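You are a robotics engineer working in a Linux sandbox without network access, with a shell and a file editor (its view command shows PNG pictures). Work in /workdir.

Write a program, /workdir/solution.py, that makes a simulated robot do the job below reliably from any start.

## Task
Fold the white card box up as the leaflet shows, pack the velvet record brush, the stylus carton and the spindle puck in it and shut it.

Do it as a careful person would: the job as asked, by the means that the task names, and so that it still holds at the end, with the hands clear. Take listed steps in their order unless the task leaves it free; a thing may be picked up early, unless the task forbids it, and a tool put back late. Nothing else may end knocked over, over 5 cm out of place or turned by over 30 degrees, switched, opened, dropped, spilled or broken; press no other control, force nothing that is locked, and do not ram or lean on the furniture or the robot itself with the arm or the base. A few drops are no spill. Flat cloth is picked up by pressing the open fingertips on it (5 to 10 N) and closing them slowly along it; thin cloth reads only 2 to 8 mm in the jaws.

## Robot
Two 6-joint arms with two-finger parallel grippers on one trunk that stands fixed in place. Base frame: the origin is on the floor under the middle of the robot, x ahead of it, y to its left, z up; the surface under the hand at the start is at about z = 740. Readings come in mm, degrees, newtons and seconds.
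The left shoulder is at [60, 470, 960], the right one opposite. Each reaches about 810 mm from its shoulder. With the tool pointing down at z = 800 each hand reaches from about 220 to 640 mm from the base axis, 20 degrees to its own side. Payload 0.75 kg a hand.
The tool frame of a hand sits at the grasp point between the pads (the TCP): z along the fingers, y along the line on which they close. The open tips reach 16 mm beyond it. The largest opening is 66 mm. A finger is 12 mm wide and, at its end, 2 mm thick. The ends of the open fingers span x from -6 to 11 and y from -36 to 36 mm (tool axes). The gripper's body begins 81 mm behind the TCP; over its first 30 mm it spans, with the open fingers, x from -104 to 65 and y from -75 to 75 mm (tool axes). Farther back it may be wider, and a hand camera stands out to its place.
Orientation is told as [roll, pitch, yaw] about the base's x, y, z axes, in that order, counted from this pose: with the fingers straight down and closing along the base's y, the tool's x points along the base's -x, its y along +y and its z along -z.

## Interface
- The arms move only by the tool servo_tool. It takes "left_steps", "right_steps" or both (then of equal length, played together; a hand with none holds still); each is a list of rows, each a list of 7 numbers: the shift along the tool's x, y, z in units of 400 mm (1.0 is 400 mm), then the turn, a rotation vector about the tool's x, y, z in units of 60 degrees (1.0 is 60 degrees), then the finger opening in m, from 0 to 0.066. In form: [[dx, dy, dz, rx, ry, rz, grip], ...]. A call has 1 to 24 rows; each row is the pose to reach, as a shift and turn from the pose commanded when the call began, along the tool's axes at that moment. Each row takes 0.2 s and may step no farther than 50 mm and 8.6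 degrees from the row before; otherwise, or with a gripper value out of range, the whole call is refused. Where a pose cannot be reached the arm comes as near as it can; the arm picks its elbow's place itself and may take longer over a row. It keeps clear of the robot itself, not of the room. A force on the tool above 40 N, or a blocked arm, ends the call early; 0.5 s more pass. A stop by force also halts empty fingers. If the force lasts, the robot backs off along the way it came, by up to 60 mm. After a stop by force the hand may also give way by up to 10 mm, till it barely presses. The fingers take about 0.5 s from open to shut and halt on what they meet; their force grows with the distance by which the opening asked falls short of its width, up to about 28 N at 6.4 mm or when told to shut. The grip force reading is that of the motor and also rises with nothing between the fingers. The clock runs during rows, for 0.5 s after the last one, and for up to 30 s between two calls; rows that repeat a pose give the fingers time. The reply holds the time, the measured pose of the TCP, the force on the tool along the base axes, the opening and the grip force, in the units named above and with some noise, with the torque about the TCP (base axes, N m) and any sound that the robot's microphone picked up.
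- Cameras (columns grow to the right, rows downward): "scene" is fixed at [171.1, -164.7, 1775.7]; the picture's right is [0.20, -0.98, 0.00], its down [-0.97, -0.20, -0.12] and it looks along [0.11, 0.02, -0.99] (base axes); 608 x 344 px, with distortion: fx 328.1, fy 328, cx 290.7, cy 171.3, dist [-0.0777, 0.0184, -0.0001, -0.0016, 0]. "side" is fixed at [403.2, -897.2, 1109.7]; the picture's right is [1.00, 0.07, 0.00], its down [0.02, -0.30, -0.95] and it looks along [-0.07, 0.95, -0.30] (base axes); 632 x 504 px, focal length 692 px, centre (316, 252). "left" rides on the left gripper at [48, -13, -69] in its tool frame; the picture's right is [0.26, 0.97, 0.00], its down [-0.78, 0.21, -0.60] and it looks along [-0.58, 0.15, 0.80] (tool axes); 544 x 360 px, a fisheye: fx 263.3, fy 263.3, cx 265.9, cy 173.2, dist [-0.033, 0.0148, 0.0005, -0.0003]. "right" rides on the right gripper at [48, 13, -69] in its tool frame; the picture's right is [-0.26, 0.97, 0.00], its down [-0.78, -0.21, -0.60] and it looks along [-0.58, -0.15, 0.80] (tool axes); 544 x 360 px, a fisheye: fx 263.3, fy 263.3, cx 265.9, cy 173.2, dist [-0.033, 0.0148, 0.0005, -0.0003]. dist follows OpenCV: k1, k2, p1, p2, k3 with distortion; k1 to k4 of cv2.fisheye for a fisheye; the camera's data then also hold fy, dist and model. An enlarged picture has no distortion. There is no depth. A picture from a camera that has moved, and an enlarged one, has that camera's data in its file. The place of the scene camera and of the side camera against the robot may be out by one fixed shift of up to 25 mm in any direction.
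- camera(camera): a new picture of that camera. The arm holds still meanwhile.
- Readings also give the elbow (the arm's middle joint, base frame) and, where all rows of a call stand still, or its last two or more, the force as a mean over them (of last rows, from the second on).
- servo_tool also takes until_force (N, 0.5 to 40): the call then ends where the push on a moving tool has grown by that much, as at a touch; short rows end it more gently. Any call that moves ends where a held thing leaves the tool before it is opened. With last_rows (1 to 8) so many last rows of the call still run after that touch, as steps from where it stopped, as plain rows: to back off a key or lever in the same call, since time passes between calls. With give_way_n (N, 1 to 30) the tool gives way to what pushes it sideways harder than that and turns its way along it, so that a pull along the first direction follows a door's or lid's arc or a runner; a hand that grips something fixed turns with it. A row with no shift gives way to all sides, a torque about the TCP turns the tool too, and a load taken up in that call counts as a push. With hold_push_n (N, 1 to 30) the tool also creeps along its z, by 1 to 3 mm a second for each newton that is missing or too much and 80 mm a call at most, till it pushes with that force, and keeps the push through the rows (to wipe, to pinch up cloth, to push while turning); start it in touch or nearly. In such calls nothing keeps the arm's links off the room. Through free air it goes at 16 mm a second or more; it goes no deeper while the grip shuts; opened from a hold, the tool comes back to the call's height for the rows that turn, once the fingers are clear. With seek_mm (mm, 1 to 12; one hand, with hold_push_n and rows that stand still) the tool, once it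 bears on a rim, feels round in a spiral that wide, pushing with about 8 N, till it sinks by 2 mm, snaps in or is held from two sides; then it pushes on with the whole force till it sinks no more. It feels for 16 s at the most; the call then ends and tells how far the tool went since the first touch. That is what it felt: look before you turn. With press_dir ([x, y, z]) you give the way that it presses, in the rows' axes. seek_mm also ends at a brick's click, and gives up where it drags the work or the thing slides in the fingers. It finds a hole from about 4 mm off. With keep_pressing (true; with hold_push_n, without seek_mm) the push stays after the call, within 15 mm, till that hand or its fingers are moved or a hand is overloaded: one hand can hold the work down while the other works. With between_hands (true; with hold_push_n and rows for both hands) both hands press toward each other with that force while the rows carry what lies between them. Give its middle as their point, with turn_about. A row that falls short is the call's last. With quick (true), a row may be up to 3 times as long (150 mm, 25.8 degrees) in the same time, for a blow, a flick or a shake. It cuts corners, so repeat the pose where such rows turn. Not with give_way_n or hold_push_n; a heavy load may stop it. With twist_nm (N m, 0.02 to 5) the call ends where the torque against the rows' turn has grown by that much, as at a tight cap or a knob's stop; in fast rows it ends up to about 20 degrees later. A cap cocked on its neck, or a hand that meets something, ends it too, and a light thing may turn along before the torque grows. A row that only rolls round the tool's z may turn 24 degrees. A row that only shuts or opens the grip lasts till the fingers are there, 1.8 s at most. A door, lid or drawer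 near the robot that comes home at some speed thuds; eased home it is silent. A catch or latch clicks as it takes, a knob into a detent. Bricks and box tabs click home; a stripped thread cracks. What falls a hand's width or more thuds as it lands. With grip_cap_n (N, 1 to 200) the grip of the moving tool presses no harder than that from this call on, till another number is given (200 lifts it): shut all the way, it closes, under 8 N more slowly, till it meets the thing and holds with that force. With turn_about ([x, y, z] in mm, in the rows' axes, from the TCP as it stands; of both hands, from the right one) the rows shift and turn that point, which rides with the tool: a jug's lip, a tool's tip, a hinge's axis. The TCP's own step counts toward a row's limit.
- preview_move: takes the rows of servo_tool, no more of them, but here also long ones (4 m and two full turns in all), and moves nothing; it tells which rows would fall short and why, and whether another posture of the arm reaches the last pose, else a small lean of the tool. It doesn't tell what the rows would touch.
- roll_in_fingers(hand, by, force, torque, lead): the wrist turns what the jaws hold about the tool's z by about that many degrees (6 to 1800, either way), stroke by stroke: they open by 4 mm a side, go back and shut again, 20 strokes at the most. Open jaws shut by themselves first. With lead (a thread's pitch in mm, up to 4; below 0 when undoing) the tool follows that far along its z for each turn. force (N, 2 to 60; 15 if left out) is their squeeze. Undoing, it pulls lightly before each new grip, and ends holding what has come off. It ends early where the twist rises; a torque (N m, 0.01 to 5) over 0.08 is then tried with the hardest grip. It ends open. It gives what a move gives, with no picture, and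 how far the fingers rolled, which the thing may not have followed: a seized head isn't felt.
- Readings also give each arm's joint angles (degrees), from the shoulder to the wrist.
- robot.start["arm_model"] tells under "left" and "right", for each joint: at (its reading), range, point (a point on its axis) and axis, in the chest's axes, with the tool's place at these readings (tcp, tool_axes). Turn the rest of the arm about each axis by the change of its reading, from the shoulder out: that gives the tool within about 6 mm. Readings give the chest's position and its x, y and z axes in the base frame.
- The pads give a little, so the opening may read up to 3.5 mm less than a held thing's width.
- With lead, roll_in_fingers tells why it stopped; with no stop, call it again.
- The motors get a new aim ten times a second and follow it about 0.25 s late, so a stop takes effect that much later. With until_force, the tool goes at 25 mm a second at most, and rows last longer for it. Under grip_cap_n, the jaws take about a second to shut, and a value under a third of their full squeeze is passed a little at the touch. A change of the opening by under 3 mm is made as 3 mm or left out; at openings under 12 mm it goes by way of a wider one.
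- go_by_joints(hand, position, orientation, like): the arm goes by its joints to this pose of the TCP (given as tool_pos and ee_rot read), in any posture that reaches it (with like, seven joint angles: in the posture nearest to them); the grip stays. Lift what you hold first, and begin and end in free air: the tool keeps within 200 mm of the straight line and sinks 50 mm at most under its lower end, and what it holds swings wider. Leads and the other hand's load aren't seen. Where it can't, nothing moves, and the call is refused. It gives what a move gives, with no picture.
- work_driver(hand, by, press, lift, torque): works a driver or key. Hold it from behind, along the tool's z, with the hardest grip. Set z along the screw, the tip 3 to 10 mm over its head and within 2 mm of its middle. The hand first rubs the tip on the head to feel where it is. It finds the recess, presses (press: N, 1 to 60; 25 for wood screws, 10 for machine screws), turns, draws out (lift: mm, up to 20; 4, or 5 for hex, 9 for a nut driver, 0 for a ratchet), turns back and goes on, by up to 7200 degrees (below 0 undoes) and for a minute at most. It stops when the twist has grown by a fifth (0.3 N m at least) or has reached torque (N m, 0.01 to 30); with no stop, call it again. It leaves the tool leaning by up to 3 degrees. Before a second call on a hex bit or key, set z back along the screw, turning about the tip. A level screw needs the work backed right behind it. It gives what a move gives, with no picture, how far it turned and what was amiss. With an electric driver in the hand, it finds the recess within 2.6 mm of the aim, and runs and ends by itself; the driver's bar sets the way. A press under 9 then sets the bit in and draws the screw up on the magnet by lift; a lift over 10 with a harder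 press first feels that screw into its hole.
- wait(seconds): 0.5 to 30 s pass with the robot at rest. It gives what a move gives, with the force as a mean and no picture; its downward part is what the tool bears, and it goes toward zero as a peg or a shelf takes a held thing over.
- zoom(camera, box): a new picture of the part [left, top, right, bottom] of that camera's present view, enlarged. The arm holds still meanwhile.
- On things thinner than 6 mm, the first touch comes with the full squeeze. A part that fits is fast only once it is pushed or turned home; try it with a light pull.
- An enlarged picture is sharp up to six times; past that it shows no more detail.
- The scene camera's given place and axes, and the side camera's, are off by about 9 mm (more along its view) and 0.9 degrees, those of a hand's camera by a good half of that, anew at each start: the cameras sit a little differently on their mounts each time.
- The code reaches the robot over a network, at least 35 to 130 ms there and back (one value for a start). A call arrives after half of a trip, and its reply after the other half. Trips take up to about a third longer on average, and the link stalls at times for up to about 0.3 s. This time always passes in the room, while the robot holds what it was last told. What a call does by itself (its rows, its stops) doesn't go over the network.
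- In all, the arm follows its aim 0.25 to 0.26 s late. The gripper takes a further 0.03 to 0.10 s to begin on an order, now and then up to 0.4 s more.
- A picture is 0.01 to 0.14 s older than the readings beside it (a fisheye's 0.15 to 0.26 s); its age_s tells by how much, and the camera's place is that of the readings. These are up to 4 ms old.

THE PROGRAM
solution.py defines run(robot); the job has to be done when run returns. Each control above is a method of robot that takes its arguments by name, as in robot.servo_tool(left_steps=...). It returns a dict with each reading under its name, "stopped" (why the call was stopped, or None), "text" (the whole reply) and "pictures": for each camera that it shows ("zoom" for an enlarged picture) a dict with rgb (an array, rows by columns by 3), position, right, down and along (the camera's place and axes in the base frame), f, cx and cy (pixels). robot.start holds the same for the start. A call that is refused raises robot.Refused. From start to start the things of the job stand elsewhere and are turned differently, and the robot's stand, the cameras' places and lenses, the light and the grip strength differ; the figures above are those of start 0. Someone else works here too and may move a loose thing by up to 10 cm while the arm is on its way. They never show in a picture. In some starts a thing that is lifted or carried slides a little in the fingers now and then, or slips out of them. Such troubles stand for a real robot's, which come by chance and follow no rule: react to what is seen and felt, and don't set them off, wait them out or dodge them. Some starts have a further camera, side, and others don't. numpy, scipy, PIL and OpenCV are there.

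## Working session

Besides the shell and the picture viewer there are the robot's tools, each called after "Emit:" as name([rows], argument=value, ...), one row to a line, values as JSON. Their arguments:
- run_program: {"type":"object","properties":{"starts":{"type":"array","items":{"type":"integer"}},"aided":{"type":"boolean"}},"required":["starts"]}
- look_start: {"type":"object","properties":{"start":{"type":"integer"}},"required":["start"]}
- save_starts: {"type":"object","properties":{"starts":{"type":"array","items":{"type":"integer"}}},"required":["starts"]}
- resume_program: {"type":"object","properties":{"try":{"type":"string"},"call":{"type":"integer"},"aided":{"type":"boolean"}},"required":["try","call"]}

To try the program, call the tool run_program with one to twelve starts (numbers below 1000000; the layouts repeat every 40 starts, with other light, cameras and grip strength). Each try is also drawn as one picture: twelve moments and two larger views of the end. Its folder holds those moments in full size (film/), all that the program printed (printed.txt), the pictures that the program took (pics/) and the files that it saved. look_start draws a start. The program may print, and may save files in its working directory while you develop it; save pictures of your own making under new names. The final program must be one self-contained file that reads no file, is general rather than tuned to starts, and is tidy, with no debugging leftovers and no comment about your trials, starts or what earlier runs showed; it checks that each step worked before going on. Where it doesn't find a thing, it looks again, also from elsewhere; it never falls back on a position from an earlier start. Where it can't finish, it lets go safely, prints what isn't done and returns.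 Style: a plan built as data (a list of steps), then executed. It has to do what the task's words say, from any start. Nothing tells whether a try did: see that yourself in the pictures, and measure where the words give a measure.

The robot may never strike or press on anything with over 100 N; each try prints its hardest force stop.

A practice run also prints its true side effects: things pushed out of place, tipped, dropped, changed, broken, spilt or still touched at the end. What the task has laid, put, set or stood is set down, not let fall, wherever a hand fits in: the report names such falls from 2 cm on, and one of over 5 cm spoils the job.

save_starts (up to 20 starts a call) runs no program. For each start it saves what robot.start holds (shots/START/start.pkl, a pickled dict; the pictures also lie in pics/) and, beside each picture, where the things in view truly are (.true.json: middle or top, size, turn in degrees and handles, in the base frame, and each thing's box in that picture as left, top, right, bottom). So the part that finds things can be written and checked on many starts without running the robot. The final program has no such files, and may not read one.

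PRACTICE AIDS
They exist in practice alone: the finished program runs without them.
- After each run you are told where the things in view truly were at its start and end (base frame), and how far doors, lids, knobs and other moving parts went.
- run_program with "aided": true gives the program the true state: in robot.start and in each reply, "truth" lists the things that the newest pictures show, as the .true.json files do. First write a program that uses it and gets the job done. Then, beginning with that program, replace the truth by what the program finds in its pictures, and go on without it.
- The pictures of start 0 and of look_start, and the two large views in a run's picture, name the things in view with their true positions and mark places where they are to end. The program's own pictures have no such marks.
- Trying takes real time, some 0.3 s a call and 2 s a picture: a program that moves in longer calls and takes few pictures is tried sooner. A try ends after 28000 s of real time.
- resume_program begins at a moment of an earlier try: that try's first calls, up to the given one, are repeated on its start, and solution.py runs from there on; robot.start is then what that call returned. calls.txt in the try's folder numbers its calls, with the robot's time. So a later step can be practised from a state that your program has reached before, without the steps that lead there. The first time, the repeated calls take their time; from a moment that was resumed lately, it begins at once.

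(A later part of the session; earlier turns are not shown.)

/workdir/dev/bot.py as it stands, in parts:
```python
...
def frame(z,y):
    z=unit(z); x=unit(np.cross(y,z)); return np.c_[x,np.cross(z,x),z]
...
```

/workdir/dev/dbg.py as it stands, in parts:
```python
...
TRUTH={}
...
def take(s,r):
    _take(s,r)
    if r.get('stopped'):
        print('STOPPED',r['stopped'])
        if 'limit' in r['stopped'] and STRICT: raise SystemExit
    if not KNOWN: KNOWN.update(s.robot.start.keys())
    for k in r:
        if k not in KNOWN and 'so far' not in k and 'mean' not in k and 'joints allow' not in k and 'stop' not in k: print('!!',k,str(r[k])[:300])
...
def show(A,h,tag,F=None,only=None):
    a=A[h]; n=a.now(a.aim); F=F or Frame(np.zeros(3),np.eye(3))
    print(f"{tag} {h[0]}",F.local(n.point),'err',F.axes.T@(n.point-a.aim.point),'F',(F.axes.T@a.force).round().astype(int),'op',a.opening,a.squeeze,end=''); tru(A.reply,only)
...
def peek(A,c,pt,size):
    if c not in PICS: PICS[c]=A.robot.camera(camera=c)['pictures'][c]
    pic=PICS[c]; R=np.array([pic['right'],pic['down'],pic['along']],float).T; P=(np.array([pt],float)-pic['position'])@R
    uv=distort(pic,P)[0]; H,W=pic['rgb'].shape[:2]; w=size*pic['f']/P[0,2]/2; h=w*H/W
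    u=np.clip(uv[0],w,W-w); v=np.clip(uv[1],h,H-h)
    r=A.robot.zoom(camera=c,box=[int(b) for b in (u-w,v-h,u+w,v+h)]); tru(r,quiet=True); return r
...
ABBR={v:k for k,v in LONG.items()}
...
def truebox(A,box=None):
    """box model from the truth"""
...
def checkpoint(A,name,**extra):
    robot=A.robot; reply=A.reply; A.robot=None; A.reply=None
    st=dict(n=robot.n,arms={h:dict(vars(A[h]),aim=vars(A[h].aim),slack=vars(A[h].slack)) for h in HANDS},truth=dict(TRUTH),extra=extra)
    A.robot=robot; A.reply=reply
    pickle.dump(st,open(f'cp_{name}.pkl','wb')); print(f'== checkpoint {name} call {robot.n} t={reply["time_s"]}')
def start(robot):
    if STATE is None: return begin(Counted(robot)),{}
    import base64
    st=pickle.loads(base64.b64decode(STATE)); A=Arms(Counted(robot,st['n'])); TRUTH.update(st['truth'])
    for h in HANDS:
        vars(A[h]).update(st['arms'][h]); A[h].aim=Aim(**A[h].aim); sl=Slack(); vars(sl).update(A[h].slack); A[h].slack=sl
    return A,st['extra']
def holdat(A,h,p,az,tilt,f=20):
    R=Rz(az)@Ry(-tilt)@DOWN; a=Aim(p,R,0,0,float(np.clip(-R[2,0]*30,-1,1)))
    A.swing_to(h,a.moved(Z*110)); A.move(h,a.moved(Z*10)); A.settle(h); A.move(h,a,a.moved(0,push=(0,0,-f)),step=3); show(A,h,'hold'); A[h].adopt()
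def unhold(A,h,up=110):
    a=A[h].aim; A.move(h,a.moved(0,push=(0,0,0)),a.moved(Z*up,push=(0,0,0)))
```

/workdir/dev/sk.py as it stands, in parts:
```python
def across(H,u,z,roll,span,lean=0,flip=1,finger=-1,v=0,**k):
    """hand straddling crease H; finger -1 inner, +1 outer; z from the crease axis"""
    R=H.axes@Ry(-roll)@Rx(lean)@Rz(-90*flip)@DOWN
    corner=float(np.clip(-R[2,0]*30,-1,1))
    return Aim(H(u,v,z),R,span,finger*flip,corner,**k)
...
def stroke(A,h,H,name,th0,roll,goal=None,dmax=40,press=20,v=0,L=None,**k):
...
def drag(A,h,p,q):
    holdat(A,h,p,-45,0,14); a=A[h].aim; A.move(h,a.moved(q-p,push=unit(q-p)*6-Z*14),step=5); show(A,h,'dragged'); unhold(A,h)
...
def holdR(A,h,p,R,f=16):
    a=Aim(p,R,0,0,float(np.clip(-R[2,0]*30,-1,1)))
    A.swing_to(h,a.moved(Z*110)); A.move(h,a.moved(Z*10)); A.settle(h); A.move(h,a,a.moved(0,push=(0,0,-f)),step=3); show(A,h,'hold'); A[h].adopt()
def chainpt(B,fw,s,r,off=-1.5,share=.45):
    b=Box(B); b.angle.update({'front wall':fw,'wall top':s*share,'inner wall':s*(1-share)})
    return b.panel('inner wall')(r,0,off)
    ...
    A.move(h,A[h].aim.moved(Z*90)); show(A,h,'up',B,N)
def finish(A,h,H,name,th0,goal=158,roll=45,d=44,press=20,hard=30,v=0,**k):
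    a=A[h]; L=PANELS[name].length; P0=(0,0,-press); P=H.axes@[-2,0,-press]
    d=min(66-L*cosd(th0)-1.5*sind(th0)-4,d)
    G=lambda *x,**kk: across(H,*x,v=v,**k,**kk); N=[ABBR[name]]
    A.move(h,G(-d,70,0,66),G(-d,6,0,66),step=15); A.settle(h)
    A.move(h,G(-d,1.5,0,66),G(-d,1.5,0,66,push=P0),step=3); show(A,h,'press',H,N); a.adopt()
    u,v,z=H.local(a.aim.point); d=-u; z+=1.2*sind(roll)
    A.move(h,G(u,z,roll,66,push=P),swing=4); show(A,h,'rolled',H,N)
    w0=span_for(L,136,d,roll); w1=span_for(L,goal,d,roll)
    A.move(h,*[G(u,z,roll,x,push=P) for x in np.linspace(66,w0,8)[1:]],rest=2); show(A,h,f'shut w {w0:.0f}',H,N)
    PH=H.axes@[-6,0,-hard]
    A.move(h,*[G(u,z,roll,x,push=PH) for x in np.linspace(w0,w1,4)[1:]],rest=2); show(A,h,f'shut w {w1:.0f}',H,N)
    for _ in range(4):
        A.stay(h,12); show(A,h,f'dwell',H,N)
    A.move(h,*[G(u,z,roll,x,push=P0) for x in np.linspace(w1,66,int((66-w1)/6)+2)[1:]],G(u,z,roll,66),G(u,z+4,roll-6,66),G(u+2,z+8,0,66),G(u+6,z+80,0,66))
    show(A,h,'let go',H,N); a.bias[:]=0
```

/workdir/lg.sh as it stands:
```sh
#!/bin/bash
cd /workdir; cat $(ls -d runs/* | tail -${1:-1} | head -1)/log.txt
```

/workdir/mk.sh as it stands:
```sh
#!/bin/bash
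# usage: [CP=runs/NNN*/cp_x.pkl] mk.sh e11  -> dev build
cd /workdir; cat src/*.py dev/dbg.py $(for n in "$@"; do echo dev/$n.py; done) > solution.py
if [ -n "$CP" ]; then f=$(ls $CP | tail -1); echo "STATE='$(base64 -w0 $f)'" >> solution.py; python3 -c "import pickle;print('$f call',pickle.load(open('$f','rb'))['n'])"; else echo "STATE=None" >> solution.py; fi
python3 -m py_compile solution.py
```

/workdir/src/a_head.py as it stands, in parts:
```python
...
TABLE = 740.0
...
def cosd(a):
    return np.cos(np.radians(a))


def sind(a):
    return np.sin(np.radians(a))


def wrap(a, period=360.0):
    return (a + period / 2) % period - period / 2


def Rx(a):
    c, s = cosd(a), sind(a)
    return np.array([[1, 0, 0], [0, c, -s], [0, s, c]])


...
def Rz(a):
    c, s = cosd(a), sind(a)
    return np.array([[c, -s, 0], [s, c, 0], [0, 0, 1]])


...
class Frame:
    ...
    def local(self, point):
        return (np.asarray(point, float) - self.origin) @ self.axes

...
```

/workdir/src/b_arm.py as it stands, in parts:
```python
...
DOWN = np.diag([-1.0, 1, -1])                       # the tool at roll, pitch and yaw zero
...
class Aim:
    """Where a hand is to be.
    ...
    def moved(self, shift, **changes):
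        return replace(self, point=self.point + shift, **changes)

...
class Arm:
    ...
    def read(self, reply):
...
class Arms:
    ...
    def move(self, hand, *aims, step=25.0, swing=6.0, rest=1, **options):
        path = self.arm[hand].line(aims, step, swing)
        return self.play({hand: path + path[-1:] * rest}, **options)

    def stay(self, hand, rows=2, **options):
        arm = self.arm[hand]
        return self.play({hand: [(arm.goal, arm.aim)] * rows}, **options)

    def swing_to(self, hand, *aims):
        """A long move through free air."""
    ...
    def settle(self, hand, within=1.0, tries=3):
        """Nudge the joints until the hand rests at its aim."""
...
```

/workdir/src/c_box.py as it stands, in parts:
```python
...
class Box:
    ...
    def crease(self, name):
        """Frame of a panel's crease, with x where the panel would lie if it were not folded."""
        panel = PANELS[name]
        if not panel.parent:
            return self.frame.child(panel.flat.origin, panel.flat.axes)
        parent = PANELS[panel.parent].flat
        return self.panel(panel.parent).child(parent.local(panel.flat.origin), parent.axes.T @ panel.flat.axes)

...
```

```bash
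cd /workdir && cat >> dev/sk.py <<'EOF'
def raise_front(A,h,box,s0):
    B=box.frame; N=['FW','WT','IW','RS','LS','RFE','LFE']
    def P(fw,s,lean,span=0,m=10,share=.3):
        R=B.axes@Rx(lean)@DOWN; face=90+25-lean
        if fw+s<face: p=chainpt(B,fw,s,52,share=share)+B.axes@np.array([0,cosd(face),-sind(face)])*m
        else: p=chainpt(B,fw,s,52-m,share=share)
        return Aim(p-B.axes@Y*1.3,R,span,1,0)
    a=P(0,s0,40); a.point[2]=max(a.point[2],TABLE+3)
    A.swing_to(h,a.moved(-B.axes@Y*25+Z*70)); A.move(h,a.moved(-B.axes@Y*12+Z*3)); A.settle(h); show(A,h,'before',B,N)
    A.move(h,a,*[P(fw,s,lean) for fw,s,lean in ((3,s0+12,40),(15,s0+17,35),(30,s0+20,28),(50,40,18),(70,45,8),(84,48,0))],step=6)
    show(A,h,'raised',B,N); checkpoint(A,'up')
def roll_over(A,h,box):
    B=box.frame; N=['FW','WT','IW','RS','LS','RFE','LFE']; R=B.axes@DOWN
    G=lambda y,z,w,**k: Aim(B(0,y,z),R,w,1,0,**k)
    y,z=B.local(A[h].aim.point)[1:]
    A.move(h,*[G(y,z,w) for w in np.linspace(0,50,10)[1:]]); show(A,h,'open',B,N)
    for y,z in ((-50,82),(-46,74),(-44,66),(-44,60)):
        A.move(h,G(y,z,50),step=4); show(A,h,f'{y},{z}',B,N)
    return G,N
EOF
cat > dev/e14.py <<'EOF'
def run(robot):
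    A,_=start(robot); box=truebox(A); h='right'; B=box.frame
    raise_front(A,'right',box,TRUTH['IW']+TRUTH['WT'])
    G,N=roll_over(A,'right',box); checkpoint(A,'top')
    for f in (6,12,18):
      for dy in (0,-4,0,-4):
        A.move(h,G(-44+dy,60,46,push=-Z*f),rest=4); show(A,h,f'{f},{dy}',B,N)
    A.robot.camera(camera='right'); A.robot.camera(camera='left');peek(A,'side',box.frame(0,-60,40),250)
EOF
CP='runs/035*/cp_held.pkl' ./mk.sh sk e14
```

```text
runs/035_start8/cp_held.pkl call 265
```

Emit:
resume_program(try="035_start8", call=265, aided=true)

```text
start 8: the program ran to its end; ended at 530 s after 26 calls; force stops 0; side effects: care box is still touched; care box inner is still touched; picture: runs/038_start8/film.png
truly, at the start (base frame, mm): white card box middle [343.0, 69.0, 741.0], turned 3.0 degrees; velvet record brush middle [423.0, -366.0, 750.0], turned -64.0 degrees; white card box inside top [342.0, 71.0, 743.0], turned 3.0 degrees; stylus carton middle [437.0, -241.0, 749.0], turned 93.0 degrees; spindle puck middle [465.0, -150.0, 748.0], turned 19.0 degrees; white card box back wall middle [336.0, 177.0, 741.0], turned to -0.0 degrees (shut 90.0, open 0.0); white card box left side middle [230.0, 62.0, 741.0], turned to -0.0 degrees (shut 90.0, open 0.0); white card box right side middle [456.0, 76.0, 741.0], turned to -0.0 degrees (shut 90.0, open 0.0); white card box front wall middle [349.0, -39.0, 741.0], turned to -0.0 degrees (shut 90.0, open 0.0); white card box left back ear middle [223.0, 170.0, 741.0], turned to 0.0 degrees (shut 90.0, open 0.0); white card box right back ear middle [449.0, 183.0, 741.0], turned to 0.0 degrees (shut 90.0, open 0.0); white card box wall top middle [351.0, -69.0,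 741.0], turned to -0.0 degrees (shut 90.0, open 0.0); white card box left front ear middle [236.0, -45.0, 741.0], turned to -0.0 degrees (shut 90.0, open 0.0); white card box right front ear middle [462.0, -32.0, 741.0], turned to -0.0 degrees (shut 90.0, open 0.0); white card box inner wall middle [352.0, -98.0, 741.0], turned to -0.0 degrees (shut 90.0, open 0.0); white card box lid middle [330.0, 280.0, 741.0], turned to 0.0 degrees (shut 90.0, open 0.0)
truly, at the end (base frame, mm): white card box middle [391.0, 13.0, 741.0], turned 6.0 degrees; velvet record brush middle [423.0, -366.0, 750.0], turned -64.0 degrees; white card box inside top [391.0, 15.0, 743.0], turned 6.0 degrees; stylus carton middle [433.0, -262.0, 749.0], turned 119.0 degrees; spindle puck middle [330.0, -300.0, 748.0], turned 19.0 degrees; white card box wall top middle [400.0, -70.0, 798.0], turned to 14.1 degrees (shut 90.0, open 0.0); white card box inner wall middle [397.0, -43.0, 798.0], turned to 85.4 degrees (shut 90.0, open 0.0); white card box front wall middle [400.0, -69.0, 768.0], turned to 87.4 degrees (shut 90.0, open 0.0); white card box back wall middle [380.0, 121.0, 741.0], turned to 0.0 degrees (shut 90.0, open 0.0); white card box right back ear middle [444.0, 101.0, 772.0], turned to 82.8 degrees (shut 90.0, open 0.0); white card box right front ear middle [461.0, -53.0, 772.0], turned to 99.0 degrees (shut 90.0, open 0.0); white card box left back ear middle [321.0, 88.0, 772.0], turned to 83.2 degrees (shut 90.0, open 0.0); white card box left front ear middle [337.0, -66.0, 772.0], turned to 100.2 degrees (shut 90.0, open 0.0); white card box right side middle [481.0, 23.0, 768.0], turned to 80.6 degrees (shut 90.0, open 0.0); white card box left side middle [301.0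, 4.0, 768.0], turned to 80.7 degrees (shut 90.0, open 0.0); white card box lid middle [369.0, 223.0, 741.0], turned to -0.0 degrees (shut 90.0, open 0.0)
truly, parts that move: white card box back wall turns from 90 (shut) to 0 (open) degrees: -0 at the start, -0 to -0 on the way, 0 at the end; white card box left side turns from 90 (shut) to 0 (open) degrees: -0 at the start, -0 to 80.8 on the way, 80.7 at the end; white card box right side turns from 90 (shut) to 0 (open) degrees: -0 at the start, -0 to 80.7 on the way, 80.6 at the end; white card box front wall turns from 90 (shut) to 0 (open) degrees: -0 at the start, -0.1 to 94.8 on the way, 87.4 at the end; white card box left back ear turns from 90 (shut) to 0 (open) degrees: 0 at the start, 0 to 83.2 on the way, 83.2 at the end; white card box right back ear turns from 90 (shut) to 0 (open) degrees: 0 at the start, 0 to 82.8 on the way, 82.8 at the end; white card box wall top turns from 90 (shut) to 0 (open) degrees: -0 at the start, -0 to 18.4 on the way, 14.1 at the end; white card box left front ear turns from 90 (shut) to 0 (open) degrees: -0 at the start, -0 to 108.7 on the way, 100.2 at the end
```

```bash
cd /workdir && ./lg.sh
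```

```text
before r [  -0.5 -203.6    6.1] err [-0.5 -0.7 -0.3] F [-7 -3  5] op 0.0 18.6 | box=(391, 13, 741, 6, 0) IW=12.6 WT=1.3 RS=73.0 LS=75.2 FW=0.0 RFE=80.5 LFE=84.4
raised r [  1.6 -61.2  94.1] err [ 1.6 -0.7  0.9] F [-11 -12   1] op 0.0 18.4 | IW=26.8 WT=11.4 FW=87.0 RFE=88.6 LFE=88.7 RS=73.0 LS=75.1
== checkpoint up call 270 t=503.0
open r [  2.1 -61.   95.8] err [ 2.1 -0.5  2.6] F [11 11  0] op 49.5 0.1 | IW=24.0 WT=9.4 FW=89.4 RFE=91.2 RS=73.1 LFE=90.1 LS=74.9
-50,82 r [  1.9 -50.2  85.4] err [ 1.9 -0.2  3.4] F [ -9 -10   4] op 49.5 0.0 | IW=31.3 WT=14.4 FW=93.6 RFE=101.8 LFE=103.2 RS=73.1 LS=74.8
-46,74 r [  2.1 -44.5  79.6] err [2.1 1.5 5.6] F [-10 -10   5] op 49.5 0.0 | IW=37.9 WT=18.0 FW=94.4 RFE=104.7 LFE=106.5 RS=73.1 LS=74.8
-44,66 r [  2.2 -41.5  73.8] err [2.2 2.5 7.8] F [-9 -9  6] op 49.8 0.2 | IW=47.4 WT=18.4 FW=94.4 RFE=106.0 LFE=106.7 RS=73.8 LS=74.8
-44,60 r [  2.1 -40.   71. ] err [ 2.1  4.  11. ] F [-1 -2 10] op 49.8 0.3 | IW=51.8 WT=18.4 FW=94.8 RFE=107.5 LFE=108.7 RS=74.4 LS=74.4
== checkpoint top call 275 t=511.0
6,0 r [  2.3 -40.   68.3] err [2.3 4.  8.3] F [-5 -5 10] op 46.5 1.1 | IW=58.4 WT=17.3 FW=94.3 RFE=107.6 LFE=108.3 RS=75.3 LS=75.0
6,-4 r [  2.1 -43.6  67.8] err [2.1 4.4 7.8] F [10 11  6] op 46.5 1.9 | IW=63.5 WT=16.3 FW=90.8 RFE=102.8 LFE=103.6 RS=75.2 LS=74.9
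6,0 r [  2.1 -41.   65.7] err [2.1 3.  5.7] F [-5 -6  8] op 46.2 1.0 | IW=64.6 WT=16.2 FW=93.3 RFE=106.9 LFE=107.8 RS=76.2 LS=76.0
6,-4 r [  2.1 -44.2  65.8] err [2.1 3.8 5.8] F [10 12  5] op 46.2 1.1 | IW=67.5 WT=16.2 FW=90.2 RFE=102.6 LFE=103.5 RS=76.0 LS=75.8
12,0 r [  2.3 -41.9  63.6] err [2.3 2.1 3.6] F [-3 -3 11] op 46.5 1.3 | IW=70.3 WT=14.8 FW=92.3 RFE=105.8 LFE=106.8 RS=77.0 LS=76.8
12,-4 r [  2.  -44.4  63.3] err [2.  3.6 3.3] F [10 13  9] op 46.5 1.8 | IW=73.7 WT=14.7 FW=89.8 RFE=102.3 LFE=103.3 RS=77.2 LS=77.0
12,0 r [  2.  -43.4  62. ] err [2.  0.6 2. ] F [-2 -5 10] op 46.5 1.6 | IW=75.1 WT=14.7 FW=90.7 RFE=103.9 LFE=105.0 RS=77.9 LS=77.8
12,-4 r [  2.  -45.8  61.5] err [2.  2.2 1.5] F [10 10  8] op 46.5 0.8 | IW=78.0 WT=14.6 FW=88.3 RFE=100.3 LFE=101.5 RS=78.2 LS=78.1
18,0 r [  2.  -43.7  59.5] err [ 2.   0.3 -0.5] F [-1 -2 14] op 46.9 2.5 | WT=14.2 IW=79.7 FW=90.6 RFE=103.8 LFE=104.9 RS=79.3 LS=79.4
18,-4 r [  2.1 -45.1  59.3] err [ 2.1  2.9 -0.7] F [12 13 12] op 46.9 1.5 | WT=14.2 IW=81.4 FW=89.2 RFE=101.7 LFE=102.9 RS=79.6 LS=79.6
18,0 r [  1.9 -43.3  57.5] err [ 1.9  0.7 -2.5] F [ 3  1 12] op 46.9 2.1 | WT=14.1 IW=82.4 FW=91.0 RFE=104.4 LFE=105.7 RS=80.7 LS=80.8
18,-4 r [  1.9 -46.8  58.1] err [ 1.9  1.2 -1.9] F [12 13 11] op 46.9 2.0 | WT=14.1 IW=85.2 FW=87.5 RFE=99.2 LFE=100.4 RS=80.6 LS=80.7
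```

```bash
cd /workdir && python3 - <<'EOF'
s=open('/workdir/dev/sk.py').read()
s=s.replace("""    PH=H.axes@[-6,0,-hard]
    A.move(h,*[G(u,z,roll,x,push=PH) for x in np.linspace(w0,w1,4)[1:]],rest=2); show(A,h,f'shut w {w1:.0f}',H,N)
    for _ in range(4):
        A.stay(h,12); show(A,h,f'dwell',H,N)
""","""    for k_ in range(times):
        if goal>136: A.move(h,G(u,z,roll,w1,push=H.axes@[-4,0,-hard]),rest=2,grip_cap_n=cap); show(A,h,f'shut w {w1:.0f}',H,N)
        A.take(A.robot.wait(seconds=10)); show(A,h,f'dwell',H,N)
""").replace("press=20,hard=30,v=0","press=20,hard=20,times=3,cap=20,v=0")
open('/workdir/dev/sk.py','w').write(s)
EOF
cat > dev/e14.py <<'EOF'
def run(robot):
    A,_=start(robot); box=truebox(A)
    H=box.crease('left side'); A.swing_to('left',across(H,-40,95,0,66,v=-45,flip=-1))
    finish(A,'left',H,'left side',TRUTH['LS'],v=-45,flip=-1,goal=136,times=3); truebox(A,box)
    H=box.crease('right side'); A.swing_to('left',across(H,-40,95,0,66,v=45))
    finish(A,'left',H,'right side',TRUTH['RS'],v=45,times=6); truebox(A,box); checkpoint(A,'sides')
EOF
CP='runs/037*/cp_pre.pkl' ./mk.sh sk e14
```

```text
runs/037_start8/cp_pre.pkl call 97
```

Emit:
resume_program(try="037_start8", call=97, aided=true)

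```text
start 8: the program ran to its end; ended at 326 s after 34 calls; force stops 0; side effects: none; picture: runs/039_start8/film.png
truly, at the start (base frame, mm): white card box middle [343.0, 69.0, 741.0], turned 3.0 degrees; velvet record brush middle [423.0, -366.0, 750.0], turned -64.0 degrees; white card box inside top [342.0, 71.0, 743.0], turned 3.0 degrees; stylus carton middle [437.0, -241.0, 749.0], turned 93.0 degrees; spindle puck middle [465.0, -150.0, 748.0], turned 19.0 degrees; white card box back wall middle [336.0, 177.0, 741.0], turned to -0.0 degrees (shut 90.0, open 0.0); white card box left side middle [230.0, 62.0, 741.0], turned to -0.0 degrees (shut 90.0, open 0.0); white card box right side middle [456.0, 76.0, 741.0], turned to -0.0 degrees (shut 90.0, open 0.0); white card box front wall middle [349.0, -39.0, 741.0], turned to -0.0 degrees (shut 90.0, open 0.0); white card box left back ear middle [223.0, 170.0, 741.0], turned to 0.0 degrees (shut 90.0, open 0.0); white card box right back ear middle [449.0, 183.0, 741.0], turned to 0.0 degrees (shut 90.0, open 0.0); white card box wall top middle [351.0, -69.0, 741.0], turned to -0.0 degrees (shut 90.0, open 0.0); white card box left front ear middle [236.0, -45.0, 741.0], turned to -0.0 degrees (shut 90.0, open 0.0); white card box right front ear middle [462.0, -32.0, 741.0], turned to -0.0 degrees (shut 90.0, open 0.0); white card box inner wall middle [352.0, -98.0, 741.0], turned to -0.0 degrees (shut 90.0, open 0.0); white card box lid middle [330.0, 280.0, 741.0], turned to 0.0 degrees (shut 90.0, open 0.0)
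truly, at the end (base frame, mm): white card box middle [397.0, 70.0, 742.0], turned 8.0 degrees; velvet record brush middle [423.0, -366.0, 750.0], turned -64.0 degrees; white card box inside top [397.0, 72.0, 743.0], turned 8.0 degrees; stylus carton middle [437.0, -241.0, 749.0], turned 93.0 degrees; spindle puck middle [465.0, -150.0, 748.0], turned 19.0 degrees; white card box right side middle [483.0, 82.0, 768.0], turned to 91.1 degrees (shut 90.0, open 0.0); white card box right back ear middle [484.0, 186.0, 768.0], turned to -31.5 degrees (shut 90.0, open 0.0); white card box back wall middle [383.0, 177.0, 742.0], turned to 0.1 degrees (shut 90.0, open 0.0); box leaflet middle [631.0, 179.0, 873.0], turned -87.0 degrees; white card box right front ear middle [512.0, -18.0, 768.0], turned to -31.5 degrees (shut 90.0, open 0.0); white card box inner wall middle [420.0, -96.0, 742.0], turned to -0.0 degrees (shut 90.0, open 0.0); white card box left side middle [306.0, 57.0, 768.0], turned to 77.3 degrees (shut 90.0, open 0.0); white card box front wall middle [412.0, -37.0, 742.0], turned to 0.1 degrees (shut 90.0, open 0.0); white card box right lid wing middle [470.0, 297.0, 742.0], turned to 0.3 degrees (shut 90.0, open 0.0); white card box left back ear middle [291.0, 164.0, 767.0], turned to -1.2 degrees (shut 90.0, open 0.0); white card box wall top middle [416.0, -67.0, 742.0], turned to 0.0 degrees (shut 90.0, open 0.0)
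truly, parts that move: white card box back wall turns from 90 (shut) to 0 (open) degrees: -0 at the start, -0.5 to 0.2 on the way, 0.1 at the end; white card box left side turns from 90 (shut) to 0 (open) degrees: -0 at the start, -0 to 131.7 on the way, 77.3 at the end; white card box right side turns from 90 (shut) to 0 (open) degrees: -0 at the start, -0 to 154.3 on the way, 91.1 at the end; white card box front wall turns from 90 (shut) to 0 (open) degrees: -0 at the start, -0 to 0.4 on the way, 0.1 at the end; white card box left back ear turns from 90 (shut) to 0 (open) degrees: 0 at the start, -1.3 to 0 on the way, -1.2 at the end; white card box right back ear turns from 90 (shut) to 0 (open) degrees: 0 at the start, -57.2 to 0.4 on the way, -31.5 at the end; white card box wall top turns from 90 (shut) to 0 (open) degrees: -0 at the start, -0 to 0.1 on the way, 0 at the end; white card box left front ear turns from 90 (shut) to 0 (open) degrees: -0 at the start, -1.3 to -0 on the way, -1.2 at the end
```

```bash
cd /workdir && ./lg.sh
```

```text
press l [-43.9 -45.    1. ] err [ 0.1 -0.  -0.5] F [-1  7 24] op 66.0 0.1 | box=(395, 71, 741, 8, 0) LS=76.8
rolled l [-43.8 -44.1   3.5] err [0.1 0.9 1.6] F [ 6 -5 16] op 64.4 0.1 | box=(395, 72, 741, 8, 0) LS=93.9
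shut w 31 l [-39.2 -47.4   3.2] err [ 4.7 -2.3  1.4] F [ 3 -1 19] op 28.4 0.1 | box=(395, 71, 741, 7, 0) LS=131.7
dwell l [-40.5 -47.2   2.9] err [ 3.4 -2.2  1.1] F [ 4  0 17] op 29.0 0.1 | box=(396, 71, 741, 7, 0) LS=131.2
dwell l [-41.3 -46.9   3.1] err [ 2.6 -1.9  1.3] F [ 3 -1 19] op 29.0 0.1 | box=(397, 71, 741, 7, 0) LS=131.0
dwell l [-41.7 -46.8   3.1] err [ 2.2 -1.7  1.3] F [ 3 -2 18] op 29.0 0.0 | LS=131.0
let go l [-37.7 -45.6  82.4] err [ 0.1 -0.6  0.6] F [ 0  0 -8] op 65.7 0.0 | box=(401, 70, 742, 8, 0) LS=77.5 BW=-0.5 LID=0.4
press l [-43.8  45.3   2. ] err [0.2 0.3 0.5] F [ 5 -7 24] op 65.7 0.0 | box=(401, 70, 741, 8, 0) RS=77.2 BW=0.0 LID=-0.0
rolled l [-43.5  46.2   2.5] err [ 0.3  0.9 -0.3] F [ 1 -1 20] op 63.7 0.1 | RS=98.1
shut w 31 l [-41.7  46.9   2.5] err [ 2.1  1.6 -0.3] F [ 5 -4 18] op 29.4 0.0 | RS=137.0 RBE=-4.7 RFE=-4.7 FW=0.0
shut w 18 l [-39.6  46.6   4.6] err [4.2 1.3 1.8] F [ 9 -4 19] op 21.8 9.5 | RS=144.4 RBE=-15.5 RFE=-15.3
dwell l [-41.9  47.    2.7] err [ 1.9  1.7 -0.1] F [ 4  4 21] op 17.5 0.1 | box=(398, 70, 741, 8, 0) RS=154.3 RBE=-57.2 RFE=-57.1
shut w 18 l [-41.9  47.    2.7] err [ 1.9  1.7 -0.1] F [ 4  3 21] op 17.5 0.1 | RS=154.2
dwell l [-42.   47.    2.6] err [ 1.7  1.7 -0.2] F [ 5  2 21] op 17.8 0.1 | RS=154.2
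shut w 18 l [-42.   47.    2.6] err [ 1.7  1.7 -0.2] F [ 4  2 21] op 17.8 0.0 | RS=154.1
dwell l [-42.2  47.    2.6] err [ 1.6  1.7 -0.2] F [ 4  1 22] op 17.8 0.1 | RS=154.1
shut w 18 l [-42.2  47.    2.6] err [ 1.6  1.7 -0.2] F [ 4  2 21] op 17.8 0.1 | RS=154.1
dwell l [-42.3  47.    2.6] err [ 1.5  1.7 -0.2] F [ 4  0 22] op 17.8 0.1 | RS=154.1
shut w 18 l [-42.3  47.    2.6] err [ 1.5  1.7 -0.2] F [ 4  1 22] op 17.8 0.1 | RS=154.1
dwell l [-42.4  47.    2.6] err [ 1.4  1.7 -0.2] F [ 3  1 22] op 17.8 0.2 | RS=154.1
shut w 18 l [-42.4  47.    2.6] err [ 1.4  1.7 -0.2] F [ 5  2 21] op 17.8 0.0 | RS=154.1
dwell l [-42.5  46.9   2.6] err [ 1.3  1.6 -0.2] F [ 3  1 23] op 17.8 0.0 | RS=154.1
let go l [-38.4  44.6  83.8] err [-0.6 -0.7  1. ] F [-2  1 -6] op 65.7 0.1 | box=(397, 70, 742, 8, 0) RS=91.1 RBE=-31.5 RFE=-31.5
== checkpoint sides call 131 t=325.7
```

```bash
cd /workdir
cat >> dev/sk.py <<'EOF'
def shift_item(A,h,name,to):
    t=TRUTH[name]; c=np.array([*t['centre'][:2],TABLE+4]); yaw=wrap(t['yaw'],180) if 'puck' not in name else 0
    a=Aim(c,Rz(yaw)@DOWN,60); A.swing_to(h,a.moved(Z*90)); A.move(h,a.moved(Z*25)); A.settle(h); A.move(h,a,step=8)
    A.move(h,a.moved(0,grip=0),grip_cap_n=7,rest=6); show(A,h,'grip'); b=replace(a,point=np.array([*to,TABLE+4]),grip=0)
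    A.move(h,a.moved(Z*32,grip=0),b.moved(Z*32),b,step=15); A.move(h,b.moved(0,grip=60),b.moved(0,grip=60),b.moved(Z*90,grip=60),grip_cap_n=200)
def ear(A,h,box,sx,sy,goal=158,lean=20,z=11,r=38):
    name=('right' if sx>0 else 'left')+(' back' if sy>0 else ' front')+' ear'; N=[ABBR[name],'RS' if sx>0 else 'LS']; B=box.frame
    R=B.axes@Rx(-sy*lean)@Rz(90*sy)@DOWN
    G=lambda x,y,w,z=z: Aim(B(sx*x,sy*y,z),R,w,sx*sy,1)
    O=lambda x,y,w,z=z: Aim(B(sx*x,sy*y,z),R,w,-sx*sy,1)
    arc=lambda p,r=r: (87-r*sind(p)+1.5*cosd(p),78.2+r*cosd(p)+1.5*sind(p))
    A.swing_to(h,O(126,112,66,85)); A.move(h,O(126,112,66),step=15); show(A,h,'beside',B,N)
    A.move(h,*[O(*arc(p),66) for p in(-25,0,20,40,60,80,95)],step=8); show(A,h,'pass1',B,N)
    A.move(h,*[O(*arc(p),66) for p in(70,45,25)],O(85,125,66),O(85,138,66),step=12); show(A,h,'free',B,N)
    A.move(h,G(60,138,66),step=12); A.settle(h,1.5)
    A.move(h,*[G(*arc(p),66) for p in (50,70,90,110,125)],step=8); show(A,h,f'pass2',B,N)
    x,y=arc(goal); x0,y0=arc(125)
    A.move(h,*[G(x0,y0,w) for w in np.linspace(66,90-x0,5)[1:]]); show(A,h,'near',B,N)
    A.move(h,*[G(*arc(p),88.5-arc(p)[0]) for p in np.linspace(125,goal,5)[1:]],step=4,rest=10,grip_cap_n=10); show(A,h,f'squeezed {88.5-x:.0f}',B,N)
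    A.move(h,*[G(*arc(p),90-arc(p)[0]) for p in (145,130,115,100)],G(*arc(85),66),G(*arc(70),66),step=10); show(A,h,'back',B,N)
    A.move(h,G(52,105,66,85),step=20); show(A,h,'done',B,N)
EOF
cat > dev/e14.py <<'EOF'
def run(robot):
    A,_=start(robot); box=truebox(A)
    H=box.crease('left side'); A.swing_to('left',across(H,-40,95,0,66,v=-45,flip=-1))
    finish(A,'left',H,'left side',TRUTH['LS'],v=-45,flip=-1,times=1); truebox(A,box)
    shift_item(A,'right','spindle puck',(330,-300))
    drag(A,'left',box.frame(0,60,3),box.frame(-7,8,3)); truebox(A,box); checkpoint(A,'sides')
    holdat(A,'left',box.frame(0,45,3),-80,22,16); truebox(A,box)
    ear(A,'right',box,1,-1); ear(A,'right',box,-1,-1)
    unhold(A,'left'); A.swing_to('left',Aim(box.frame(0,200,150),DOWN,66)); truebox(A,box); checkpoint(A,'fe')
    holdat(A,'right',box.frame(0,-115,3),80,22,16); truebox(A,box)
    ear(A,'left',box,1,1); ear(A,'left',box,-1,1)
    unhold(A,'right');A.swing_to('left',Aim(box.frame(0,230,150),DOWN,66)); truebox(A,box); checkpoint(A,'be')
    H=box.crease('inner wall'); A.swing_to('right',across(H,-8,95,0,66,flip=-1))
    stroke(A,'right',H,'inner wall',0,30,dmax=4.5,flip=-1,v=-5); truebox(A,box); checkpoint(A,'s1')
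EOF
CP='runs/039*/cp_sides.pkl' ./mk.sh sk e14
```

```text
runs/039_start8/cp_sides.pkl call 131
```

Emit:
resume_program(try="039_start8", call=131, aided=true)

```text
start 8: the program ran to its end; ended at 558 s after 99 calls; force stops 0; side effects: none; picture: runs/040_start8/film.png
truly, at the start (base frame, mm): white card box middle [343.0, 69.0, 741.0], turned 3.0 degrees; velvet record brush middle [423.0, -366.0, 750.0], turned -64.0 degrees; white card box inside top [342.0, 71.0, 743.0], turned 3.0 degrees; stylus carton middle [437.0, -241.0, 749.0], turned 93.0 degrees; spindle puck middle [465.0, -150.0, 748.0], turned 19.0 degrees; white card box back wall middle [336.0, 177.0, 741.0], turned to -0.0 degrees (shut 90.0, open 0.0); white card box left side middle [230.0, 62.0, 741.0], turned to -0.0 degrees (shut 90.0, open 0.0); white card box right side middle [456.0, 76.0, 741.0], turned to -0.0 degrees (shut 90.0, open 0.0); white card box front wall middle [349.0, -39.0, 741.0], turned to -0.0 degrees (shut 90.0, open 0.0); white card box left back ear middle [223.0, 170.0, 741.0], turned to 0.0 degrees (shut 90.0, open 0.0); white card box right back ear middle [449.0, 183.0, 741.0], turned to 0.0 degrees (shut 90.0, open 0.0); white card box wall top middle [351.0, -69.0, 741.0], turned to -0.0 degrees (shut 90.0, open 0.0); white card box left front ear middle [236.0, -45.0, 741.0], turned to -0.0 degrees (shut 90.0, open 0.0); white card box right front ear middle [462.0, -32.0, 741.0], turned to -0.0 degrees (shut 90.0, open 0.0); white card box inner wall middle [352.0, -98.0, 741.0], turned to -0.0 degrees (shut 90.0, open 0.0); white card box lid middle [330.0, 280.0, 741.0], turned to 0.0 degrees (shut 90.0, open 0.0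)
truly, at the end (base frame, mm): white card box middle [401.0, 13.0, 742.0], turned 8.0 degrees; velvet record brush middle [423.0, -366.0, 750.0], turned -64.0 degrees; white card box inside top [401.0, 14.0, 743.0], turned 8.0 degrees; stylus carton middle [437.0, -241.0, 749.0], turned 93.0 degrees; spindle puck middle [331.0, -302.0, 748.0], turned 19.0 degrees; white card box inner wall middle [425.0, -153.0, 745.0], turned to 6.3 degrees (shut 90.0, open 0.0); white card box wall top middle [421.0, -124.0, 742.0], turned to 0.4 degrees (shut 90.0, open 0.0); white card box front wall middle [417.0, -94.0, 742.0], turned to -0.0 degrees (shut 90.0, open 0.0); white card box left front ear middle [354.0, -74.0, 770.0], turned to 87.6 degrees (shut 90.0, open 0.0); white card box right front ear middle [470.0, -59.0, 769.0], turned to 85.7 degrees (shut 90.0, open 0.0); white card box lid middle [372.0, 222.0, 741.0], turned to 0.0 degrees (shut 90.0, open 0.0); white card box lid flap middle [358.0, 319.0, 742.0], turned to 0.2 degrees (shut 90.0, open 0.0); white card box left side middle [314.0, 1.0, 768.0], turned to 86.1 degrees (shut 90.0, open 0.0); white card box right lid wing middle [473.0, 240.0, 742.0], turned to 0.3 degrees (shut 90.0, open 0.0); white card box right side middle [488.0, 25.0, 768.0], turned to 87.9 degrees (shut 90.0, open 0.0); white card box left lid wing middle [270.0, 211.0, 742.0], turned to 1.2 degrees (shut 90.0, open 0.0)
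truly, parts that move: white card box back wall turns from 90 (shut) to 0 (open) degrees: -0 at the start, -0.5 to 0.2 on the way, -0 at the end; white card box left side turns from 90 (shut) to 0 (open) degrees: -0 at the start, -0 to 149.4 on the way, 86.1 at the end; white card box right side turns from 90 (shut) to 0 (open) degrees: -0 at the start, -0 to 154.3 on the way, 87.9 at the end; white card box front wall turns from 90 (shut) to 0 (open) degrees: -0 at the start, -0.1 to 0.4 on the way, -0 at the end; white card box left back ear turns from 90 (shut) to 0 (open) degrees: 0 at the start, -39 to 155.6 on the way, 86.2 at the end; white card box right back ear turns from 90 (shut) to 0 (open) degrees: 0 at the start, -57.2 to 159.2 on the way, 88.2 at the end; white card box wall top turns from 90 (shut) to 0 (open) degrees: -0 at the start, -0 to 10.2 on the way, 0.4 at the end; white card box left front ear turns from 90 (shut) to 0 (open) degrees: -0 at the start, -39 to 159.6 on the way, 87.6 at the end
```

```bash
cd /workdir && ./lg.sh
```

```text
press l [-44.1 -45.6   1.1] err [-0.1 -0.6 -0.4] F [-3  6 24] op 65.3 0.0 | box=(397, 70, 741, 8, 0) LS=77.3
rolled l [-44.1 -44.6   3.3] err [-0.   1.1  1.4] F [ 7 -5 17] op 64.0 0.0 | LS=94.7
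shut w 31 l [-39.1 -47.6   3.2] err [ 4.9 -1.9  1.3] F [ 12 -11  21] op 28.7 0.1 | box=(397, 71, 741, 8, 0) LS=132.6
shut w 18 l [-41.4 -46.    3. ] err [ 2.6 -0.4  1.1] F [ 15 -11  21] op 21.1 14.7 | box=(399, 69, 741, 8, 0) LS=145.6 LBE=-22.9 LFE=-23.0
dwell l [-42.1 -46.1   2.9] err [ 2.  -0.5  1. ] F [12 -6 21] op 19.1 5.5 | box=(400, 69, 741, 8, 0) LS=149.4 LBE=-39.0 LFE=-39.0
let go l [-37.3 -45.7  81.8] err [ 0.8 -0.1 -0.1] F [ 0  0 -6] op 66.0 0.0 | box=(402, 68, 742, 8, 0) LS=88.8 LBE=-19.3 LFE=-19.3 RS=90.7
grip r [ 464.6 -150.4  743. ] err [-0.4 -0.4 -1. ] F [5 3 6] op 37.3 6.7 | 
hold l [392.5 129.3 743. ] err [-1.5  1.7 -0. ] F [ 0  2 20] op 0.0 19.7 | box=(403, 67, 741, 8, 0)
dragged l [392.6  75.7 743.1] err [-0.  -1.1  0.2] F [-6 14 14] op 0.0 19.8 | box=(403, 14, 741, 8, 0)
== checkpoint sides call 158 t=389.5
hold l [397.4  56.8 743.3] err [ 0.2 -1.   0.3] F [ 6 -7 14] op 0.0 19.2 | box=(403, 13, 741, 8, 0)
beside r [ 124.8 -112.7    9.1] err [-1.2 -0.7 -1.9] F [-1 -1  3] op 66.0 0.1 | box=(403, 14, 741, 8, 0) RFE=-31.5 RS=90.6
pass1 r [ 50.8 -78.4  10.7] err [ 1.8 -2.  -0.3] F [-10  -8   3] op 66.0 0.0 | RFE=90.1 RS=88.8
free r [  86.  -137.3   13.4] err [1.  0.7 2.4] F [12  7 -5] op 66.0 0.0 | RFE=44.2 RS=88.7
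pass2 r [ 56.1 -59.   10.7] err [ 1.1 -1.4 -0.3] F [-16 -10   2] op 66.0 0.0 | RFE=117.7 RS=87.1
near r [ 57.6 -58.6  12.4] err [ 2.5 -1.   1.4] F [19  9 -6] op 35.0 0.5 | RFE=119.7 RS=83.7
squeezed 17 r [ 74.1 -46.6  10.8] err [ 2.7 -3.1 -0.2] F [-14 -10   1] op 16.2 0.6 | RFE=155.2 RS=90.9
back r [ 52.7 -92.   13.2] err [0.9 0.6 2.2] F [15  9 -5] op 66.0 0.0 | RFE=85.8 RS=86.6
done r [  53.5 -105.1   88.6] err [ 1.5 -0.1  3.6] F [ 2  1 -5] op 66.0 0.0 | RFE=85.8 RS=86.6
beside r [-127.4 -112.6   10.3] err [-1.4 -0.6 -0.7] F [1 2 3] op 66.0 0.1 | box=(403, 15, 741, 8, 0) LFE=-19.3 LS=88.6
pass1 r [-47.8 -78.4  10.3] err [ 1.2 -2.  -0.7] F [-9 -7  3] op 66.0 0.1 | box=(402, 15, 741, 8, 0) LFE=90.6 LS=88.6
free r [ -85.1 -138.4   12. ] err [-0.1 -0.4  1. ] F [ 8  6 -4] op 66.0 0.0 | LFE=44.4 LS=87.9
pass2 r [-55.1 -58.1   9.1] err [-0.1 -0.4 -1.9] F [-8 -9  2] op 66.0 0.0 | LFE=125.6 LS=86.4
near r [-52.9 -58.    8.9] err [ 2.2 -0.4 -2.1] F [-5 -5  4] op 38.6 0.1 | LFE=123.5 LS=85.0
squeezed 17 r [-71.  -43.1   9.5] err [ 0.4  0.4 -1.5] F [-4 -5  3] op 16.2 0.3 | LFE=159.6 LS=88.7
back r [-52.  -91.3  11. ] err [-0.2  1.3  0. ] F [ 8  7 -5] op 66.0 0.2 | LFE=87.4 LS=85.3
done r [ -52.4 -105.2   83.6] err [-0.4 -0.2 -1.4] F [-2  0 -6] op 66.0 0.1 | LFE=87.4 LS=85.3
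== checkpoint fe call 189 t=463.7
hold r [421.  -99.7 742.9] err [ 2.4 -0.2 -0.1] F [ 5  6 14] op 0.0 12.5 | 
beside l [126.5 113.1  11.9] err [0.5 1.1 0.9] F [ 1 -2  4] op 66.0 0.0 | RBE=-31.5 RS=86.6
pass1 l [49.7 77.6 10.3] err [ 0.7  1.2 -0.7] F [-7 10  3] op 66.0 0.0 | RBE=93.8 RS=87.6
free l [ 85.6 137.4  11.3] err [ 0.6 -0.6  0.3] F [ 5 -6 -6] op 66.0 0.0 | RBE=46.0 RS=87.6
pass2 l [55.3 58.8 10.4] err [ 0.3  1.2 -0.6] F [-8 10  4] op 66.0 0.1 | RBE=123.2 RS=87.6
near l [55.5 58.5 10.4] err [ 0.5  0.9 -0.6] F [10 -9 -6] op 35.0 0.0 | box=(402, 14, 742, 8, 0) RBE=123.5 RS=86.6
squeezed 17 l [71.4 43.5 10.2] err [-0.  -0.1 -0.8] F [-6  7  1] op 16.5 0.1 | box=(401, 13, 742, 8, 0) RBE=159.2 RS=89.9
back l [52.7 92.7 11. ] err [ 0.9  0.1 -0. ] F [ 8 -9 -7] op 66.0 0.1 | RBE=88.2 RS=87.9
done l [ 51.  105.9  83.9] err [-1.   0.9 -1.1] F [ 5 -4 -5] op 66.0 0.1 | RBE=88.2 RS=87.9
beside l [-127.5  112.1   10.6] err [-1.5  0.1 -0.4] F [0 0 3] op 66.0 0.1 | LBE=-19.3 LS=85.3
pass1 l [-48.4  78.7  10.3] err [ 0.6  2.3 -0.7] F [-6 10  4] op 66.0 0.0 | LBE=90.1 LS=86.9
free l [-85.5 137.2  11. ] err [-0.5 -0.8  0. ] F [ 5 -8 -6] op 66.0 0.1 | LBE=44.1
pass2 l [-54.6  59.9  10.4] err [ 0.5  2.2 -0.6] F [-3  9  3] op 66.0 0.1 | LBE=120.4 LS=85.7
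near l [-53.2  58.   10.9] err [ 1.9  0.3 -0.1] F [-4  8  4] op 37.6 0.5 | LBE=121.6 LS=84.0
squeezed 17 l [-70.7  45.2   9.8] err [ 0.6  1.6 -1.2] F [-3  7  3] op 18.5 0.1 | LBE=155.6 LS=87.4
back l [-52.6  92.   11.4] err [-0.8 -0.6  0.4] F [ 4 -9 -6] op 66.0 0.0 | LBE=86.2 LS=86.0
done l [-52.1 104.6  85.2] err [-0.1 -0.4  0.2] F [ 3 -6 -6] op 66.0 0.0 | LBE=86.2 LS=86.0
== checkpoint be call 220 t=539.9
press r [-4.1 -6.8  1.4] err [ 0.4 -1.8 -0.1] F [ 0  3 21] op 66.0 0.0 | 
closed r [-3.9 -7.1  1.4] err [ 0.2 -0.2 -0. ] F [ 6 -6 19] op 54.1 9.6 | IW=0.2
rolled 35 w 55 r [-4.  -5.9  2.7] err [0.1 0.9 0.7] F [ 9 -8 22] op 53.1 9.8 | IW=24.9 WT=10.2 LFE=88.3
let go r [-1.9 -5.4 11.7] err [0.2 1.4 1.7] F [-7 10 -4] op 65.7 0.1 | IW=6.3 WT=0.4 LFE=87.6
== checkpoint s1 call 230 t=557.8
```

```bash
cd /workdir && cat >> dev/sk.py <<'EOF'
def roll_over(A,h,box,fw=89):
    B=box.frame; N=['FW','WT','IW','RS','LS','RFE','LFE']; R=B.axes@DOWN
    G=lambda y,z,w,**k: Aim(B(0,y,z),R,w,1,0,**k)
    y,z=B.local(A[h].aim.point)[1:]
    A.move(h,*[G(y,z,w) for w in np.linspace(0,50,10)[1:]]); show(A,h,'open',B,N)
    for y,z,w in ((-54,84,50),(-49,74,48),(-46,64,44),(-46,54,41),(-48,44,38),(-52,35,33),(-57,27,27),(-63,21,21),(-69,18,15),(-73,17,11)):
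        A.move(h,G(y,z,w),step=4,rest=2); show(A,h,f'{y},{z}',B,N)
    A.move(h,G(-73.5,17,9.6,grip=0),rest=5,grip_cap_n=200); show(A,h,'squeeze',B,N)
    A.move(h,G(-62,17,34),rest=3); show(A,h,'open',B,N)
    A.move(h,A[h].aim.moved(Z*90)); show(A,h,'up',B,N)
EOF
cat > dev/e14.py <<'EOF'
def run(robot):
    A,_=start(robot); box=truebox(A)
    A.move('right',A['right'].aim.moved(Z*80)); A.swing_to('right',Aim(box.frame(0,-230,120),DOWN,0))
    holdR(A,'left',box.frame(0,40,3),box.frame.axes@Rx(-32)@DOWN); truebox(A,box); checkpoint(A,'held')
    raise_front(A,'right',box,TRUTH['IW']+TRUTH['WT'])
    roll_over(A,'right',box); checkpoint(A,'rolled'); A.robot.camera(camera='right'); peek(A,'side',box.frame(0,-40,20),300)
EOF
CP='runs/040*/cp_s1.pkl' ./mk.sh sk e14
```

```text
runs/040_start8/cp_s1.pkl call 230
```

Emit:
resume_program(try="040_start8", call=230, aided=true)

```text
start 8: the program ran to its end; ended at 599 s after 21 calls; force stops 1, the hardest at 47 N; side effects: care box is still touched; care box inner is still touched; picture: runs/041_start8/film.png
truly, at the start (base frame, mm): white card box middle [343.0, 69.0, 741.0], turned 3.0 degrees; velvet record brush middle [423.0, -366.0, 750.0], turned -64.0 degrees; white card box inside top [342.0, 71.0, 743.0], turned 3.0 degrees; stylus carton middle [437.0, -241.0, 749.0], turned 93.0 degrees; spindle puck middle [465.0, -150.0, 748.0], turned 19.0 degrees; white card box back wall middle [336.0, 177.0, 741.0], turned to -0.0 degrees (shut 90.0, open 0.0); white card box left side middle [230.0, 62.0, 741.0], turned to -0.0 degrees (shut 90.0, open 0.0); white card box right side middle [456.0, 76.0, 741.0], turned to -0.0 degrees (shut 90.0, open 0.0); white card box front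 wall middle [349.0, -39.0, 741.0], turned to -0.0 degrees (shut 90.0, open 0.0); white card box left back ear middle [223.0, 170.0, 741.0], turned to 0.0 degrees (shut 90.0, open 0.0); white card box right back ear middle [449.0, 183.0, 741.0], turned to 0.0 degrees (shut 90.0, open 0.0); white card box wall top middle [351.0, -69.0, 741.0], turned to -0.0 degrees (shut 90.0, open 0.0); white card box left front ear middle [236.0, -45.0, 741.0], turned to -0.0 degrees (shut 90.0, open 0.0); white card box right front ear middle [462.0, -32.0, 741.0], turned to -0.0 degrees (shut 90.0, open 0.0); white card box inner wall middle [352.0, -98.0, 741.0], turned to -0.0 degrees (shut 90.0, open 0.0); white card box lid middle [330.0, 280.0, 741.0], turned to 0.0 degrees (shut 90.0, open 0.0)
truly, at the end (base frame, mm): white card box middle [402.0, 15.0, 741.0], turned 8.0 degrees; velvet record brush middle [423.0, -366.0, 750.0], turned -64.0 degrees; white card box inside top [402.0, 17.0, 743.0], turned 8.0 degrees; stylus carton middle [437.0, -241.0, 749.0], turned 93.0 degrees; spindle puck middle [330.0, -302.0, 748.0], turned 15.0 degrees; white card box wall top middle [413.0, -61.0, 796.0], turned to 69.4 degrees (shut 90.0, open 0.0); white card box inner wall middle [409.0, -33.0, 795.0], turned to 23.9 degrees (shut 90.0, open 0.0); white card box front wall middle [414.0, -65.0, 768.0], turned to 90.6 degrees (shut 90.0, open 0.0); white card box back wall middle [386.0, 123.0, 742.0], turned to 0.0 degrees (shut 90.0, open 0.0); white card box right back ear middle [448.0, 102.0, 769.0], turned to 88.2 degrees (shut 90.0, open 0.0); white card box left back ear middle [332.0, 86.0, 769.0], turned to 86.8 degrees (shut 90.0, open 0.0); white card box right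 front ear middle [471.0, -52.0, 769.0], turned to 92.6 degrees (shut 90.0, open 0.0); white card box left front ear middle [355.0, -68.0, 769.0], turned to 94.2 degrees (shut 90.0, open 0.0); white card box right side middle [489.0, 28.0, 768.0], turned to 87.7 degrees (shut 90.0, open 0.0); white card box left side middle [315.0, 3.0, 768.0], turned to 87.1 degrees (shut 90.0, open 0.0); white card box lid middle [371.0, 224.0, 742.0], turned to -0.0 degrees (shut 90.0, open 0.0)
truly, parts that move: white card box back wall turns from 90 (shut) to 0 (open) degrees: -0 at the start, -0.1 to 0.1 on the way, 0 at the end; white card box left side turns from 90 (shut) to 0 (open) degrees: -0 at the start, -0 to 149.4 on the way, 87.1 at the end; white card box right side turns from 90 (shut) to 0 (open) degrees: -0 at the start, -0 to 91.1 on the way, 87.7 at the end; white card box front wall turns from 90 (shut) to 0 (open) degrees: -0 at the start, -0.1 to 90.6 on the way, 90.6 at the end; white card box left back ear turns from 90 (shut) to 0 (open) degrees: 0 at the start, -39 to 157.6 on the way, 86.8 at the end; white card box right back ear turns from 90 (shut) to 0 (open) degrees: 0 at the start, -31.5 to 160.3 on the way, 88.2 at the end; white card box wall top turns from 90 (shut) to 0 (open) degrees: -0 at the start, -0 to 69.5 on the way, 69.4 at the end; white card box left front ear turns from 90 (shut) to 0 (open) degrees: -0 at the start, -39 to 160.3 on the way, 94.2 at the end
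```

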